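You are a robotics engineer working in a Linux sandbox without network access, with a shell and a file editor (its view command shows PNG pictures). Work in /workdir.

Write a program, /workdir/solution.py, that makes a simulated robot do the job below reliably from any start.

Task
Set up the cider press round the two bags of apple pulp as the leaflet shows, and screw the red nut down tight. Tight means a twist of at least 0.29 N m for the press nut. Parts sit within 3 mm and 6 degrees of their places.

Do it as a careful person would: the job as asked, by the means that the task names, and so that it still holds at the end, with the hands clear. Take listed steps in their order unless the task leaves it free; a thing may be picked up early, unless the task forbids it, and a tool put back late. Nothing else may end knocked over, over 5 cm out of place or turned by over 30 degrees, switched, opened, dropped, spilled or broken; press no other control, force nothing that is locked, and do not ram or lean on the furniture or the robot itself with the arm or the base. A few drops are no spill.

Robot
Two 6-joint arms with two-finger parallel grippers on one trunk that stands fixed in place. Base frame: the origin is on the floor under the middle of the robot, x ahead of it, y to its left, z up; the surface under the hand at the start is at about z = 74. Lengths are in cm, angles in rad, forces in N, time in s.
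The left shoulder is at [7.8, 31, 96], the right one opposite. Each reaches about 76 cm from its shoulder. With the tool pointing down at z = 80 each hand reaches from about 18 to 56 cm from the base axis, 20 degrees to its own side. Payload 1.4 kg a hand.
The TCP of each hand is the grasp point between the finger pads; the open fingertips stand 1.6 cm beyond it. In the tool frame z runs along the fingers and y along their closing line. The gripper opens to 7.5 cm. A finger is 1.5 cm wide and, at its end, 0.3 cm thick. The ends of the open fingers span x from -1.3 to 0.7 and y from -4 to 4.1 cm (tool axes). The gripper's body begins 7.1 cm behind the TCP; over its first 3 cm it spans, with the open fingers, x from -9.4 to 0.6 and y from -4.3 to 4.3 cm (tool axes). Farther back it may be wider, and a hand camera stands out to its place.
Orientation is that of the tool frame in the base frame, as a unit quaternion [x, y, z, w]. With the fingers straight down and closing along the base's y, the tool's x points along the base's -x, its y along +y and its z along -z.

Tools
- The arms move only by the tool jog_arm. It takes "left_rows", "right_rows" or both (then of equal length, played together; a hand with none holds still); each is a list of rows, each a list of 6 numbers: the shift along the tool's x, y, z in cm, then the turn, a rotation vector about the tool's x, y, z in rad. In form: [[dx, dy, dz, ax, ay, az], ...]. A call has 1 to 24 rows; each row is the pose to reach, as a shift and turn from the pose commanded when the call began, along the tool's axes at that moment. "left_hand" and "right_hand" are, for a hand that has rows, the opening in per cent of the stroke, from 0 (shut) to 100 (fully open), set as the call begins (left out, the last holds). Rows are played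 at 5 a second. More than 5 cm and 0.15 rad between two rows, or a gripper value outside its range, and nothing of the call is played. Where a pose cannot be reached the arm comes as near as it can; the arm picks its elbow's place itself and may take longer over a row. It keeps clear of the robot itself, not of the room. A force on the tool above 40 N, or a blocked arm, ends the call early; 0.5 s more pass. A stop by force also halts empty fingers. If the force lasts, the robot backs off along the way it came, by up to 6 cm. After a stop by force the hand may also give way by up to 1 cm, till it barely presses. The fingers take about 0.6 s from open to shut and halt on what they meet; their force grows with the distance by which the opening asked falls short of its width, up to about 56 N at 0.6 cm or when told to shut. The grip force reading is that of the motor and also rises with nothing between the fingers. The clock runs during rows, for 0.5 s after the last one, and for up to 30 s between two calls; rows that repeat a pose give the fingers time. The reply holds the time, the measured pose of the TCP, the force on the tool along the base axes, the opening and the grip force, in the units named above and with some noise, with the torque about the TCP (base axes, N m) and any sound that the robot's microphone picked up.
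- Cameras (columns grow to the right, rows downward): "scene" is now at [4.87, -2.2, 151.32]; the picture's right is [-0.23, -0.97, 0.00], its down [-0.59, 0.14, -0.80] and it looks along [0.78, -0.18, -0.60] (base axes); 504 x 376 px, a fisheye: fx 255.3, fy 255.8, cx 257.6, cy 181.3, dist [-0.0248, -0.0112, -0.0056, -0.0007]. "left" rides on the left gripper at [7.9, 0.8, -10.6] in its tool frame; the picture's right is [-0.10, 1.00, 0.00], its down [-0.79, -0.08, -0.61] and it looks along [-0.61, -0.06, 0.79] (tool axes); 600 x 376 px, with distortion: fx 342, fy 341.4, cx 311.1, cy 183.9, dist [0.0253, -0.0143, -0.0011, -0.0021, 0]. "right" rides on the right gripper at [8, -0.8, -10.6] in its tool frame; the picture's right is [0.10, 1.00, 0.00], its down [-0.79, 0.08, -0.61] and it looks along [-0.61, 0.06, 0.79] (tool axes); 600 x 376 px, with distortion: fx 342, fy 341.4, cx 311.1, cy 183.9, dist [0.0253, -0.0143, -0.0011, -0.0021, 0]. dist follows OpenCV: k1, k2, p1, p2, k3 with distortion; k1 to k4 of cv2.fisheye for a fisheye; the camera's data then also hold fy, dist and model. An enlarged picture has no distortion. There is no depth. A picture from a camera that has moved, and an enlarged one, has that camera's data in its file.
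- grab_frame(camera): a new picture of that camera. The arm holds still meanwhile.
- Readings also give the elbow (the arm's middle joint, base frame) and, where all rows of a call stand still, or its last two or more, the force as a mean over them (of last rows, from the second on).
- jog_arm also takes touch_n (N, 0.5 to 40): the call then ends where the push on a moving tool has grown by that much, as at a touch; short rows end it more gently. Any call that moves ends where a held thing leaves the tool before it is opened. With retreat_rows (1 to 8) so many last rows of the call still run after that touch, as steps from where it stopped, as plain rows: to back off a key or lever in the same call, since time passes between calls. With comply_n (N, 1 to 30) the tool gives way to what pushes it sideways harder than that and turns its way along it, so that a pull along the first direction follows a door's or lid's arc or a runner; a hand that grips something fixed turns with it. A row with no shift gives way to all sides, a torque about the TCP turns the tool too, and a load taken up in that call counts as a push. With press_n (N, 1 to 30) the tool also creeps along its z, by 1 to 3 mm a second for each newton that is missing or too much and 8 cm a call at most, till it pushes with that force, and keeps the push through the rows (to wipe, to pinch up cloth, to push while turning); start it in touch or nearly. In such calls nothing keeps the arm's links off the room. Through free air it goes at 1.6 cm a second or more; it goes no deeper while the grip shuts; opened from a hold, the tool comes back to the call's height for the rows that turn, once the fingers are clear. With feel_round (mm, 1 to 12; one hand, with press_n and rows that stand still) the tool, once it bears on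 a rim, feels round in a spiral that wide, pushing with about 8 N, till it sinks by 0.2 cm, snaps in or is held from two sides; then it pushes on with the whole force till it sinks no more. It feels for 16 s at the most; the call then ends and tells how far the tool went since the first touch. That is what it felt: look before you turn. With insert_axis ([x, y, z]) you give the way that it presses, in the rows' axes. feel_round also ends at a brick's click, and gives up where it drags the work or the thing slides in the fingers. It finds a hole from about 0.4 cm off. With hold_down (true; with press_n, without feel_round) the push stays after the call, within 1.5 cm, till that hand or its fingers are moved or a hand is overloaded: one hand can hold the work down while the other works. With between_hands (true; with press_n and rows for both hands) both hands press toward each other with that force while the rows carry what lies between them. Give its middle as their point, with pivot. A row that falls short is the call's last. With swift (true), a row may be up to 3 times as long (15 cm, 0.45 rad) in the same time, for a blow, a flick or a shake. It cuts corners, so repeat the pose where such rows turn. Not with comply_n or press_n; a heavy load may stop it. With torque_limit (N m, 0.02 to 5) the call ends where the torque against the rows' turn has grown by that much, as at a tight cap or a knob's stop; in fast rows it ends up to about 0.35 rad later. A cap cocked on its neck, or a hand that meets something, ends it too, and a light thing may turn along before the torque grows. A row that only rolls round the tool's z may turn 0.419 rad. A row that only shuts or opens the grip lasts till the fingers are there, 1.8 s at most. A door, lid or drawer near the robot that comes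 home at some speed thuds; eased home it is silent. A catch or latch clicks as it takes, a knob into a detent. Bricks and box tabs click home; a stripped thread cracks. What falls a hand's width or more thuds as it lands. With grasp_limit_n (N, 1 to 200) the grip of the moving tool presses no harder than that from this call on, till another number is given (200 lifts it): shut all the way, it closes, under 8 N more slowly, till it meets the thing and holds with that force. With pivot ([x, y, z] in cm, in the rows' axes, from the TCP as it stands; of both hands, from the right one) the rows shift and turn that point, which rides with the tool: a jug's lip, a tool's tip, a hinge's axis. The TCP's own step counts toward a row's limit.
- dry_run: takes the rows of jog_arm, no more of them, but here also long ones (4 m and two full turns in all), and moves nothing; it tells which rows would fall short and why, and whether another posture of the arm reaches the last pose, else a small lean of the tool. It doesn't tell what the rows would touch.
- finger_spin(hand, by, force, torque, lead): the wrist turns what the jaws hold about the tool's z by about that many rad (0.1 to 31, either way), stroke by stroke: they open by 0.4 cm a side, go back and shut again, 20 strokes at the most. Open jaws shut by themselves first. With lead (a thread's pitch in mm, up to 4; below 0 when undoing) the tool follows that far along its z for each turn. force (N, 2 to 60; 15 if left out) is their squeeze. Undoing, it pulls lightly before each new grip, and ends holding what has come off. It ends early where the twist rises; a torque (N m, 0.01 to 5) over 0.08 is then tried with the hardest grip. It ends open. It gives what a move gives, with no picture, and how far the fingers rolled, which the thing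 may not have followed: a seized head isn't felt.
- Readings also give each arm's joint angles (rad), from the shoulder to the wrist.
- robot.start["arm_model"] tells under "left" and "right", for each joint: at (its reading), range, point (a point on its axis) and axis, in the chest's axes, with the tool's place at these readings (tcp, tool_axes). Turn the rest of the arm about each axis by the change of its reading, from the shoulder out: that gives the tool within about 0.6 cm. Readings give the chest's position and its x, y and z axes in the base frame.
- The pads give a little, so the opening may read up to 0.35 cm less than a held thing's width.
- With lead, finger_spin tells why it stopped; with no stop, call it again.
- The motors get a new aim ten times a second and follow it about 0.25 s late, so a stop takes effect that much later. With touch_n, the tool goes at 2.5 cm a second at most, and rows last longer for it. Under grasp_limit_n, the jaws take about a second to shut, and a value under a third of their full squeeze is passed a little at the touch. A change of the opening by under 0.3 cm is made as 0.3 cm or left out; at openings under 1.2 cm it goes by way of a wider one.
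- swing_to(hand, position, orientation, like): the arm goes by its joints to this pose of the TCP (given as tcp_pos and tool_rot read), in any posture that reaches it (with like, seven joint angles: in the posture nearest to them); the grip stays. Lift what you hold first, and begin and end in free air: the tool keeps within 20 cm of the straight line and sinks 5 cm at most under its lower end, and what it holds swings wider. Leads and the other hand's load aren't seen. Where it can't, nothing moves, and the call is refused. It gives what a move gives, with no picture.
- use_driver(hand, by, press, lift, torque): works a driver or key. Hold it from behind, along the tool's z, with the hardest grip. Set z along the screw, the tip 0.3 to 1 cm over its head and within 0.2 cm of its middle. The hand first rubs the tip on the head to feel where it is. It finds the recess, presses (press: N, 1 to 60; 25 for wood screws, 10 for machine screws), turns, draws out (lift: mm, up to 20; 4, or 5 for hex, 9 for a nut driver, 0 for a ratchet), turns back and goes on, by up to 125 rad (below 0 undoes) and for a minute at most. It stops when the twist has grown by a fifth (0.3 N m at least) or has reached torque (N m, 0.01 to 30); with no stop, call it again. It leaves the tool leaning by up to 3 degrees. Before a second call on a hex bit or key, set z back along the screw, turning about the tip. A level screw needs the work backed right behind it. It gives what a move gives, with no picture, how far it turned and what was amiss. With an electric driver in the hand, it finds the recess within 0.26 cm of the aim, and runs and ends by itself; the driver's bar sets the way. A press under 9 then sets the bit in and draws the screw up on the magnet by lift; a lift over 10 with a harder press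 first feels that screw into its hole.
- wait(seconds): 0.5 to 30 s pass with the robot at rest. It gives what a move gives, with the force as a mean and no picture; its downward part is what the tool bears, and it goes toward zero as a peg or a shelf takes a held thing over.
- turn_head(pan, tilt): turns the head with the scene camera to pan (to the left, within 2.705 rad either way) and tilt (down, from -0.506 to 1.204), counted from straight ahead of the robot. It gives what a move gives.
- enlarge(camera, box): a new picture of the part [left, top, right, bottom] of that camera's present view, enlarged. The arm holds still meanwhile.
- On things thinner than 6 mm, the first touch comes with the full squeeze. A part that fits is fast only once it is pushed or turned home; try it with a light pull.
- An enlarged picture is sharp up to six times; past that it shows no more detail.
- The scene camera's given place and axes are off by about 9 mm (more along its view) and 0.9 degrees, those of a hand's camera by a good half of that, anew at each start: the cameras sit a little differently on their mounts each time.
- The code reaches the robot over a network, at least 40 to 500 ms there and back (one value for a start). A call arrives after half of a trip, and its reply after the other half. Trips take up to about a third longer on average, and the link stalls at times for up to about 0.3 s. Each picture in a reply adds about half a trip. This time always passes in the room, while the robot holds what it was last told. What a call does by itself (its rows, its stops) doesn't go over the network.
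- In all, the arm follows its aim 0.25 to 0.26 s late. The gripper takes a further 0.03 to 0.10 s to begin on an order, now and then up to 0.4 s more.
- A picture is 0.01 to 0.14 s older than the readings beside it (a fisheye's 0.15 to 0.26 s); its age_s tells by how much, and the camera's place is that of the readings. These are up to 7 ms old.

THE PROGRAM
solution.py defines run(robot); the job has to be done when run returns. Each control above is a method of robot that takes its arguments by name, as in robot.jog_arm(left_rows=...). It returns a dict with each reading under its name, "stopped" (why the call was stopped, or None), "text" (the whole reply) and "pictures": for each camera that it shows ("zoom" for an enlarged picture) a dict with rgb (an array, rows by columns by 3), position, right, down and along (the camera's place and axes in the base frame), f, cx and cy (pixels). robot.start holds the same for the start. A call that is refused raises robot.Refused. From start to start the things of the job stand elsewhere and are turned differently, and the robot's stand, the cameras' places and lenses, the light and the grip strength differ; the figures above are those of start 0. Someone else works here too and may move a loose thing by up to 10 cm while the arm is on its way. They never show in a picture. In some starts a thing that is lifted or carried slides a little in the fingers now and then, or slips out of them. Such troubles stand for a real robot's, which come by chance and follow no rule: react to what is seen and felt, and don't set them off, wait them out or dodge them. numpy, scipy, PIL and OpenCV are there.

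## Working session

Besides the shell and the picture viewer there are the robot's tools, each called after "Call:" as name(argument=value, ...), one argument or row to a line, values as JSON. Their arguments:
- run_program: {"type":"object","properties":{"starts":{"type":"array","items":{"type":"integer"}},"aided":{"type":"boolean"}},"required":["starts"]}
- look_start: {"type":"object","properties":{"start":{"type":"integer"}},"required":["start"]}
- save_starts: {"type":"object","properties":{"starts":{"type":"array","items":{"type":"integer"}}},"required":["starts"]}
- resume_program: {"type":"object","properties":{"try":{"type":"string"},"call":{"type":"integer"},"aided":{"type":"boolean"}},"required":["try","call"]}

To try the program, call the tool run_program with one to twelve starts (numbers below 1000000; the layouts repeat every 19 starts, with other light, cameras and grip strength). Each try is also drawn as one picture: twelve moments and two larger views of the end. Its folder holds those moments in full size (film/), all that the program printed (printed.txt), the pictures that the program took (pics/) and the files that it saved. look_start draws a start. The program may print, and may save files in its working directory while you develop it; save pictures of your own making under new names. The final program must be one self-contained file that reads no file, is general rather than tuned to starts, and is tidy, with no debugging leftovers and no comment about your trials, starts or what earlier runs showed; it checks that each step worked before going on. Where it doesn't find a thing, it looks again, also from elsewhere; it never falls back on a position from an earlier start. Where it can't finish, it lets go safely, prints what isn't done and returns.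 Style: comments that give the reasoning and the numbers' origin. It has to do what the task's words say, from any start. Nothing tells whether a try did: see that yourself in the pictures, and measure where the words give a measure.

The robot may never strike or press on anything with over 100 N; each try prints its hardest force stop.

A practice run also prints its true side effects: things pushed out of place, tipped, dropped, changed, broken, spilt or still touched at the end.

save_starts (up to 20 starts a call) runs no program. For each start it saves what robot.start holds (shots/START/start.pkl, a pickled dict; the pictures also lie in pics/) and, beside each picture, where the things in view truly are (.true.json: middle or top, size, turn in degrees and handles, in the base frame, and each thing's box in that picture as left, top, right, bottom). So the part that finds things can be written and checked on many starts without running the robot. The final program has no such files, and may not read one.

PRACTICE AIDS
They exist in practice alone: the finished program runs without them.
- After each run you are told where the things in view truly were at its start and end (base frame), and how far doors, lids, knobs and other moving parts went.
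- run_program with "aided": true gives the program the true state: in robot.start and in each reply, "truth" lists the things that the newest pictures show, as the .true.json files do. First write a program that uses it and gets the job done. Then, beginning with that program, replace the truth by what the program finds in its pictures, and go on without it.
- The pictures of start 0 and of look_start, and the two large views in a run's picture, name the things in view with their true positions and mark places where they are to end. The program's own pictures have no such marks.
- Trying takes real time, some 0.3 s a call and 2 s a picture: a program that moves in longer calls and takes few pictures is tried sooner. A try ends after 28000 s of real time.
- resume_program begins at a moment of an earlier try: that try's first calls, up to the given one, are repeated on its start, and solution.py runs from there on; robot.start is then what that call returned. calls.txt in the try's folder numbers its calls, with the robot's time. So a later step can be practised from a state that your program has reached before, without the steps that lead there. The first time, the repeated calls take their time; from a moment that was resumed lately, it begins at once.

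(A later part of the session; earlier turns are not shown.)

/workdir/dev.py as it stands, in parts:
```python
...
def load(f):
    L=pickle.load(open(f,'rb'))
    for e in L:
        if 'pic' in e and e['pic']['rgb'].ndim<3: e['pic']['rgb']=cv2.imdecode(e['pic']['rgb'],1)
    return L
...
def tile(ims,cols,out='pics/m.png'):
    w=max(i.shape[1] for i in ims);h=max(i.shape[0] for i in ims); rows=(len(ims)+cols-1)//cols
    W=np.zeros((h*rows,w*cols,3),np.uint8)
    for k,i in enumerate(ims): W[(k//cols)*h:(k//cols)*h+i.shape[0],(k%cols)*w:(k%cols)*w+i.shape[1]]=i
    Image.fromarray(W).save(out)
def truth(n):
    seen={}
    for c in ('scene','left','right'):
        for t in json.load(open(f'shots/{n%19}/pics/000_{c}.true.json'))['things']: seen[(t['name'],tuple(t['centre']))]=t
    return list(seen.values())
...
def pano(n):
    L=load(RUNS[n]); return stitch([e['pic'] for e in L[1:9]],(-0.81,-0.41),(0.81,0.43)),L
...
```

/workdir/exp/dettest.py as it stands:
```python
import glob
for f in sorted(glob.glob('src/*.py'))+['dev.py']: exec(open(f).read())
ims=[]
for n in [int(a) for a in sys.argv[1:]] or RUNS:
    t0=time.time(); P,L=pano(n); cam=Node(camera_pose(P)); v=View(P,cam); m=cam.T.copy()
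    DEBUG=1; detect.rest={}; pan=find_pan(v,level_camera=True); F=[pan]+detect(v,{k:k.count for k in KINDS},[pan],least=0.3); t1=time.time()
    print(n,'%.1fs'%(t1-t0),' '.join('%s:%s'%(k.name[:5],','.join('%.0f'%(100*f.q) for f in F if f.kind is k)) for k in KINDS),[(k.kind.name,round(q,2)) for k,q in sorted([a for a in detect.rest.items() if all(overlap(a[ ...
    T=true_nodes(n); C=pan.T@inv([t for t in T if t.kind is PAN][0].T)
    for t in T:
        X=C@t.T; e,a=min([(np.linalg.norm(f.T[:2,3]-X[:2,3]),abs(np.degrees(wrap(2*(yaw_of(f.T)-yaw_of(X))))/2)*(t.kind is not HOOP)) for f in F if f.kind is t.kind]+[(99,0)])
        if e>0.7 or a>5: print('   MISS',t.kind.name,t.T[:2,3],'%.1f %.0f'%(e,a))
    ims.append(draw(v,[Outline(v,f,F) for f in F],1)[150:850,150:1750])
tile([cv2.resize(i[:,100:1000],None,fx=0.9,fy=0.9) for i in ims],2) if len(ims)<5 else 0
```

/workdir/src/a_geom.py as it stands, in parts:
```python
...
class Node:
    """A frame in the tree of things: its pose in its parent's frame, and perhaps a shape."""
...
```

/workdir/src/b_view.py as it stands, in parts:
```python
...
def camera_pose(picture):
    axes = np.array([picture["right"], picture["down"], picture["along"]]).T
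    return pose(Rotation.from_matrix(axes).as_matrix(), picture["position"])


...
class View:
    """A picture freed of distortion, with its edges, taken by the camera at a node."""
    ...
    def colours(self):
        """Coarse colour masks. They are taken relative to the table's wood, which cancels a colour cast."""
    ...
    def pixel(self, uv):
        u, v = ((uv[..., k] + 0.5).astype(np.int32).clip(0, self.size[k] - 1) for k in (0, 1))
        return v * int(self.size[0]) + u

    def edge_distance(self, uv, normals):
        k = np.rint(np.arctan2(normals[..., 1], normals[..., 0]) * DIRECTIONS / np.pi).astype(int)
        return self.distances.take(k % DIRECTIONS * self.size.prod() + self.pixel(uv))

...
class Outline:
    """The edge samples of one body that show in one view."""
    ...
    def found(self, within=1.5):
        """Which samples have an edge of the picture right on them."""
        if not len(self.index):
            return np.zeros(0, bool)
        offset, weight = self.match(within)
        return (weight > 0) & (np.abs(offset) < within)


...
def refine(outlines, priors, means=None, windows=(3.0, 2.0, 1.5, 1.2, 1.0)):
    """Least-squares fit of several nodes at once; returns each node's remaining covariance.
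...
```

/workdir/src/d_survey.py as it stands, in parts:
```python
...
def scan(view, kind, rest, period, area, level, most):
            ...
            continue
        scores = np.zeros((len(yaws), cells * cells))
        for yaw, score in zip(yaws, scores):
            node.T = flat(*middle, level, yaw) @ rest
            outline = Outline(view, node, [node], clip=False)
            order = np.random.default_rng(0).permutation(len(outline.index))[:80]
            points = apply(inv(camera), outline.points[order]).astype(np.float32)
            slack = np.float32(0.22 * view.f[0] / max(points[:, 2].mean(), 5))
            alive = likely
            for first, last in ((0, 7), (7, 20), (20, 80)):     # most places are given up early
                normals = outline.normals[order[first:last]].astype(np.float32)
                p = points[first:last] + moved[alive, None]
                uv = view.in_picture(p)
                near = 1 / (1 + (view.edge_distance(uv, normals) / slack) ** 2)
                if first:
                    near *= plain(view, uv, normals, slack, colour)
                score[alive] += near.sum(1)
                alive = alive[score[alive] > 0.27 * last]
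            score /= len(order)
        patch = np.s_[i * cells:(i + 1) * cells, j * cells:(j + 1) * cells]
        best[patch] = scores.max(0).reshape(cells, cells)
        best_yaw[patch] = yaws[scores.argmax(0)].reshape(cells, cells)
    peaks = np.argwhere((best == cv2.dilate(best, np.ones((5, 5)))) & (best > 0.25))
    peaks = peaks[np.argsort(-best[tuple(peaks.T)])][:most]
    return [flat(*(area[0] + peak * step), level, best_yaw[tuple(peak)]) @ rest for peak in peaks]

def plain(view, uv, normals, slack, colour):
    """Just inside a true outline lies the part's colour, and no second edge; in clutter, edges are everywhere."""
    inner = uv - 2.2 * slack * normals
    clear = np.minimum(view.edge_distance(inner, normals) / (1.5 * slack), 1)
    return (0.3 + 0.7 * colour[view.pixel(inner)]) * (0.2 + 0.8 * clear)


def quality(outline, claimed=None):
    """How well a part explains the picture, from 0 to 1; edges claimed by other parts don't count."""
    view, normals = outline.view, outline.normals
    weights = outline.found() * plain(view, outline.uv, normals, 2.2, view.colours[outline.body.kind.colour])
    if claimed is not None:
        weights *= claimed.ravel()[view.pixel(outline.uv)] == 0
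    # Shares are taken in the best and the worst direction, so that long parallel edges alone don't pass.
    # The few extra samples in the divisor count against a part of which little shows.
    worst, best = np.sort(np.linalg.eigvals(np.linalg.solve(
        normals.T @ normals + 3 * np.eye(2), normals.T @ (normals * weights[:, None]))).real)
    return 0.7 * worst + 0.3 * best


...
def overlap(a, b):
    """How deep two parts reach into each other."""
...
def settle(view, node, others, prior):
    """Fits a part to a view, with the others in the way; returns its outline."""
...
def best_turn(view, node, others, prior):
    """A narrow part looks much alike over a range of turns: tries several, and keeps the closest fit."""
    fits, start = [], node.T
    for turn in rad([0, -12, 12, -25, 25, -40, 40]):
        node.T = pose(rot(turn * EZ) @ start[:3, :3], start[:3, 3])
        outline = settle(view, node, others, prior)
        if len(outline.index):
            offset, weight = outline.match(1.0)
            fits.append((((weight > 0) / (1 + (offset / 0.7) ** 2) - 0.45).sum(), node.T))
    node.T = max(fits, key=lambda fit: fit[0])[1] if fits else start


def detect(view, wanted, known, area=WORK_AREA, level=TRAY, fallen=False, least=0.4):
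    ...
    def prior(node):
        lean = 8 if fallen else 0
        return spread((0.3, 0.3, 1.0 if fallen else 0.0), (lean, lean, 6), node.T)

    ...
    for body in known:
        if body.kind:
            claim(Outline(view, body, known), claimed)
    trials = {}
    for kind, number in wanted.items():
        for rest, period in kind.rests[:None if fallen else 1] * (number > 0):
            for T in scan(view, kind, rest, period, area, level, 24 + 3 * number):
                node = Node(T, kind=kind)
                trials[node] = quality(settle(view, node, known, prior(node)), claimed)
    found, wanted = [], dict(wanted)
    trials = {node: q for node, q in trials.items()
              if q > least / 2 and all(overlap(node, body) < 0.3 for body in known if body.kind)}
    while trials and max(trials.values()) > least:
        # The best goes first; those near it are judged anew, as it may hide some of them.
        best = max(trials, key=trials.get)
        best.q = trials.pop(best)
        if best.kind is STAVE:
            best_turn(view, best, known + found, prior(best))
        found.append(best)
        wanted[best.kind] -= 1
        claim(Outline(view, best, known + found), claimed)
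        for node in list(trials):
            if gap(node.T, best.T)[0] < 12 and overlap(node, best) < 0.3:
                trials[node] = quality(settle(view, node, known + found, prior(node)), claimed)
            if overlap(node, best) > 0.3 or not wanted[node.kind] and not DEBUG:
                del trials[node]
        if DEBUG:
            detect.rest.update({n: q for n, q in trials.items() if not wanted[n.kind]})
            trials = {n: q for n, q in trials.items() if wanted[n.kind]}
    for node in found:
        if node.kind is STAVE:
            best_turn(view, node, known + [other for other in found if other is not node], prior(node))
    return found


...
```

View /workdir/pics/m.png

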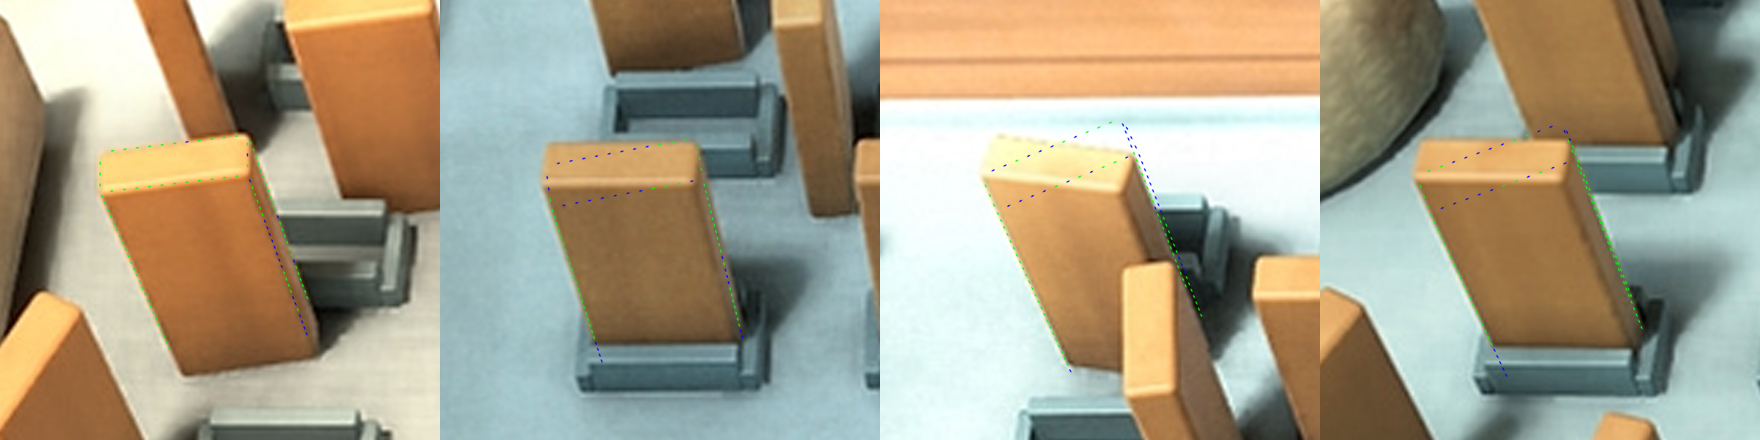

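```bash
cd /workdir; export OMP_NUM_THREADS=1 OPENBLAS_NUM_THREADS=1; python3 - <<'E'
s=open('src/d_survey.py').read()
a=s.index('def plain('); b=s.index('def quality(')
s=s[:a]+'''def crowded(outline, slack):
    """Which samples have another edge of their own part close inside them."""
    inner = outline.uv - 2.2 * slack * outline.normals
    offsets = outline.uv[None] - inner[:, None]
    beside = np.abs(dot(offsets, outline.normals[:, None])) < 1.5 * slack
    alike = np.abs(outline.normals @ outline.normals.T) > 0.9
    return (beside & alike & (np.linalg.norm(offsets, axis=-1) < 3 * slack)).any(1)


def plain(view, uv, normals, slack, colour, excused):
    """Just inside a true outline lies the part's colour, and no second edge; in clutter, edges are everywhere."""
    inner = uv - 2.2 * slack * normals
    clear = np.clip(view.edge_distance(inner, normals) / (1.5 * slack), 0.85 * excused, 1)
    return (0.3 + 0.7 * colour[view.pixel(inner)]) * (0.2 + 0.8 * clear)


'''+s[b:]
s=s.replace("""            alive = likely
""","""            alive, excused = likely, crowded(outline, slack)[order]
""").replace("plain(view, uv, normals, slack, colour)\n","plain(view, uv, normals, slack, colour, excused[first:last])\n")
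s=s.replace("""    weights = outline.found() * plain(view, outline.uv, normals, 2.2, view.colours[outline.body.kind.colour])
""","""    colour = view.colours[outline.body.kind.colour]
    weights = outline.found() * plain(view, outline.uv, normals, 2.2, colour, crowded(outline, 2.2))
""")
s=s.replace("""                trials[node] = quality(settle(view, node, known, prior(node)), claimed)
""","""                trials[node] = quality(settle(view, node, known, prior(node)), claimed)
                if kind is STAVE and 0.25 < trials[node] < 0.7:
                    trials[node] = quality(best_turn(view, node, known, prior(node)), claimed)
""")
s=s.replace("""    node.T = max(fits, key=lambda fit: fit[0])[1] if fits else start
""","""    node.T = max(fits, key=lambda fit: fit[0])[1] if fits else start
    return Outline(view, node, others + [node])
""")
s=s.replace("""        if best.kind is STAVE:
            best_turn(view, best, known + found, prior(best))
""","")
s=s.replace("""            if gap(node.T, best.T)[0] < 12 and overlap(node, best) < 0.3:
                trials[node] = quality(settle(view, node, known + found, prior(node)), claimed)
""","""            if gap(node.T, best.T)[0] < 12 and overlap(node, best) < 0.3:
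                outline = Outline(view, node, known + found + [node])
                refine([outline], {node: prior(node)}, windows=(1.5, 1.0))
                trials[node] = quality(outline, claimed)
""")
open('src/d_survey.py','w').write(s)
E
(python3 exp/dettest.py 19 22 23 26 27 28 29 > /tmp/a.txt &  python3 exp/dettest.py 31 32 33 34 35 36 > /tmp/b.txt; wait); cat /tmp/a.txt /tmp/b.txt | sed 's/np.float64//g' | head -40
```

```text
19 31.1s hoop:78 bag:86,60 half :83,75 drill:84 block:88,85 stave:88,86,82,82,80,76,76,75,75,75 nut:81 washe:89 [('stave', (0.52)), ('stave', (0.45))] pan 0.93
   MISS stave [40.5 11. ] 0.2 6
22 36.6s hoop:79 bag:82,74 half :78,73 drill:85 block:82,75 stave:88,85,81,79,78,78,73,72,84,69 nut:76 washe:86 [('block', (0.56)), ('block', (0.53))] pan 0.89
23 41.1s hoop:85 bag:70,61 half :82,78 drill:77 block:87,86 stave:87,85,84,79,79,78,72,60,59,52 nut:80 washe:86 [('bag', (0.54)), ('block', (0.49))] pan 0.92
26 40.3s hoop:81 bag:81,77 half :84,75 drill:78 block:86,80 stave:89,88,88,85,85,80,77,76,75,57 nut:79 washe:82 [('block', (0.45)), ('stave', (0.45))] pan 0.92
27 34.2s hoop:81 bag:80,44 half :77,72 drill:81 block:87,83 stave:84,84,83,79,75,74,72,63,57,45 nut:78 washe:84 [('bag', (0.42)), ('bag', (0.41))] pan 0.92
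28 35.4s hoop:80 bag:81,72 half :82,76 drill:78 block:82,74 stave:86,86,86,85,82,80,77,73,68,52 nut:75 washe:87 [('block', (0.44)), ('block', (0.43))] pan 0.88
   MISS stave [46.4 17.4] 0.1 6
29 35.3s hoop:83 bag:86,72 half :82,76 drill:89 block:86,70 stave:88,87,85,84,81,80,78,85,70,72 nut:78 washe:87 [('block', (0.42)), ('drilled block', (0.42))] pan 0.93
   MISS stave [53.5 16. ] 0.3 6
31 32.0s hoop:85 bag:85,79 half :82,80 drill:78 block:86,84 stave:88,87,87,85,84,82,78,77,78,72 nut:79 washe:77 [('drilled block', (0.48)), ('block', (0.48))] pan 0.92
32 42.4s hoop:83 bag:83,79 half :85,75 drill:75 block:88,86 stave:86,80,75,73,86,68,69,65,72,64 nut:79 washe:84 [('block', (0.59)), ('block', (0.57))] pan 0.92
   MISS stave [76.8  1.7] 0.7 1
33 40.9s hoop:83 bag:67,44 half :82,81 drill:79 block:89,86 stave:86,85,85,84,83,82,82,78,76,71 nut:80 washe:87 [('block', (0.5)), ('block', (0.47))] pan 0.91
   MISS bag [29.9 39.6] 0.7 8
34 37.5s hoop:86 bag:84,73 half :80,79 drill:80 block:83,81 stave:84,84,88,81,79,79,70,68,67,36 nut:78 washe:84 [('block', (0.49)), ('block', (0.42))] pan 0.92
35 32.4s hoop:87 bag:73,50 half :85,81 drill:85 block:85,82 stave:86,85,85,85,84,82,82,79,79,69 nut:79 washe:88 [('stave', (0.54)), ('drilled block', (0.5))] pan 0.92
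36 34.6s hoop:81 bag:64,60 half :77,76 drill:83 block:86,86 stave:90,87,85,81,81,78,77,71,68,68 nut:78 washe:87 [('block', (0.5)), ('block', (0.47))] pan 0.92
```

```bash
cd /workdir; export OMP_NUM_THREADS=1 OPENBLAS_NUM_THREADS=1; cat > /tmp/t.py <<'E'
import glob
for f in sorted(glob.glob('src/*.py'))+['dev.py']: exec(open(f).read())
for n in (0,3,7,12,18):
    s=pickle.load(open(f'shots/{n}/start.pkl','rb')); print(n,s['chest position'],s['chest axes'][0],s['left_tool_rot'],s['left_tcp_pos'],s['right_tcp_pos'],[t['centre'][2] for t in truth(n) if t['name']=='press pan'])
print(list(s)); print({k:v for k,v in s['pictures']['left'].items() if k!='rgb'})
ims=[]
for n in (19,23,26,27,31,33,35,37):
    P,L=pano(n); cam=Node(camera_pose(P)); v=View(P,cam)
    r, g, b = np.moveaxis(np.log(v.smooth + 8), 2, 0)
    wood = (r - b > 0.35) & (r - 2 * g + b < 0.25) & (g > 4.2)
    r, g, b = (c - np.median(c[wood]) for c in (r, g, b))
    im=np.dstack([np.clip((r-b+1.3)*160,0,255)]*3).astype(np.uint8)
    m=(r-b<-0.33)&(g>-0.3); im=v.rgb.copy(); im[m]=im[m]//2+np.uint8([0,120,0]); m2=m&(r-b>-0.85); im[m2]=v.rgb[m2]//2+np.uint8([0,0,120])
    ims.append(cv2.resize(im,None,fx=0.45,fy=0.45))
tile(ims,2)
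E
python3 /tmp/t.py
```

```text
0 [-0.01, 0.01, 96.0] [1.0, 0.0004, 0.0] [-0.002, 1.0, 0.011, 0.0] [27.57, 44.48, 98.58] [30.17, -14.0, 98.86] [83.8]
3 [-0.01, -0.01, 95.99] [1.0, 0.0004, 0.0] [0.001, 1.0, 0.007, 0.001] [25.05, 47.85, 98.63] [27.45, -44.72, 100.74] [83.8]
7 [0.01, 0.01, 96.01] [1.0, 0.0004, 0.0] [-0.001, 1.0, 0.011, -0.004] [28.81, 42.21, 98.68] [31.48, -23.92, 98.9] [83.8]
12 [0.01, -0.0, 96.03] [1.0, 0.0004, 0.0] [0.0, 1.0, 0.01, -0.004] [27.23, 44.48, 98.61] [30.56, -13.36, 98.87] [83.8]
18 [0.01, -0.01, 95.99] [1.0, 0.0, 0.0] [0.002, 1.0, -0.003, -0.001] [26.09, 7.88, 98.9] [27.17, -19.39, 103.31] [83.8]
['stopped', 'text', 'clock', 'left_tcp_pos', 'left_tool_rot', 'left_force', 'left_moment', 'left_gripper_width', 'left_gripper_force', 'left_joint angles', 'left_elbow', 'right_tcp_pos', 'right_tool_rot', 'right_force', 'right_moment', 'right_gripper_width', 'right_gripper_force', 'right_joint angles', 'right_elbow', 'chest position', 'chest axes', 'head pan, tilt', 'pictures', 'arm_model']
{'position': array([ 18.21,   8.82, 109.57]), 'right': array([ 0.1  ,  0.995, -0.008]), 'down': array([ 0.788, -0.075,  0.611]), 'along': array([ 0.607, -0.068, -0.792]), 'f': 342.0, 'cx': 311.1, 'cy': 183.9, 'fy': 341.4, 'dist': array([ 0.025, -0.014, -0.001, -0.002,  0.   ]), 'model': 'radial', 'age_s': 0.019}
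```

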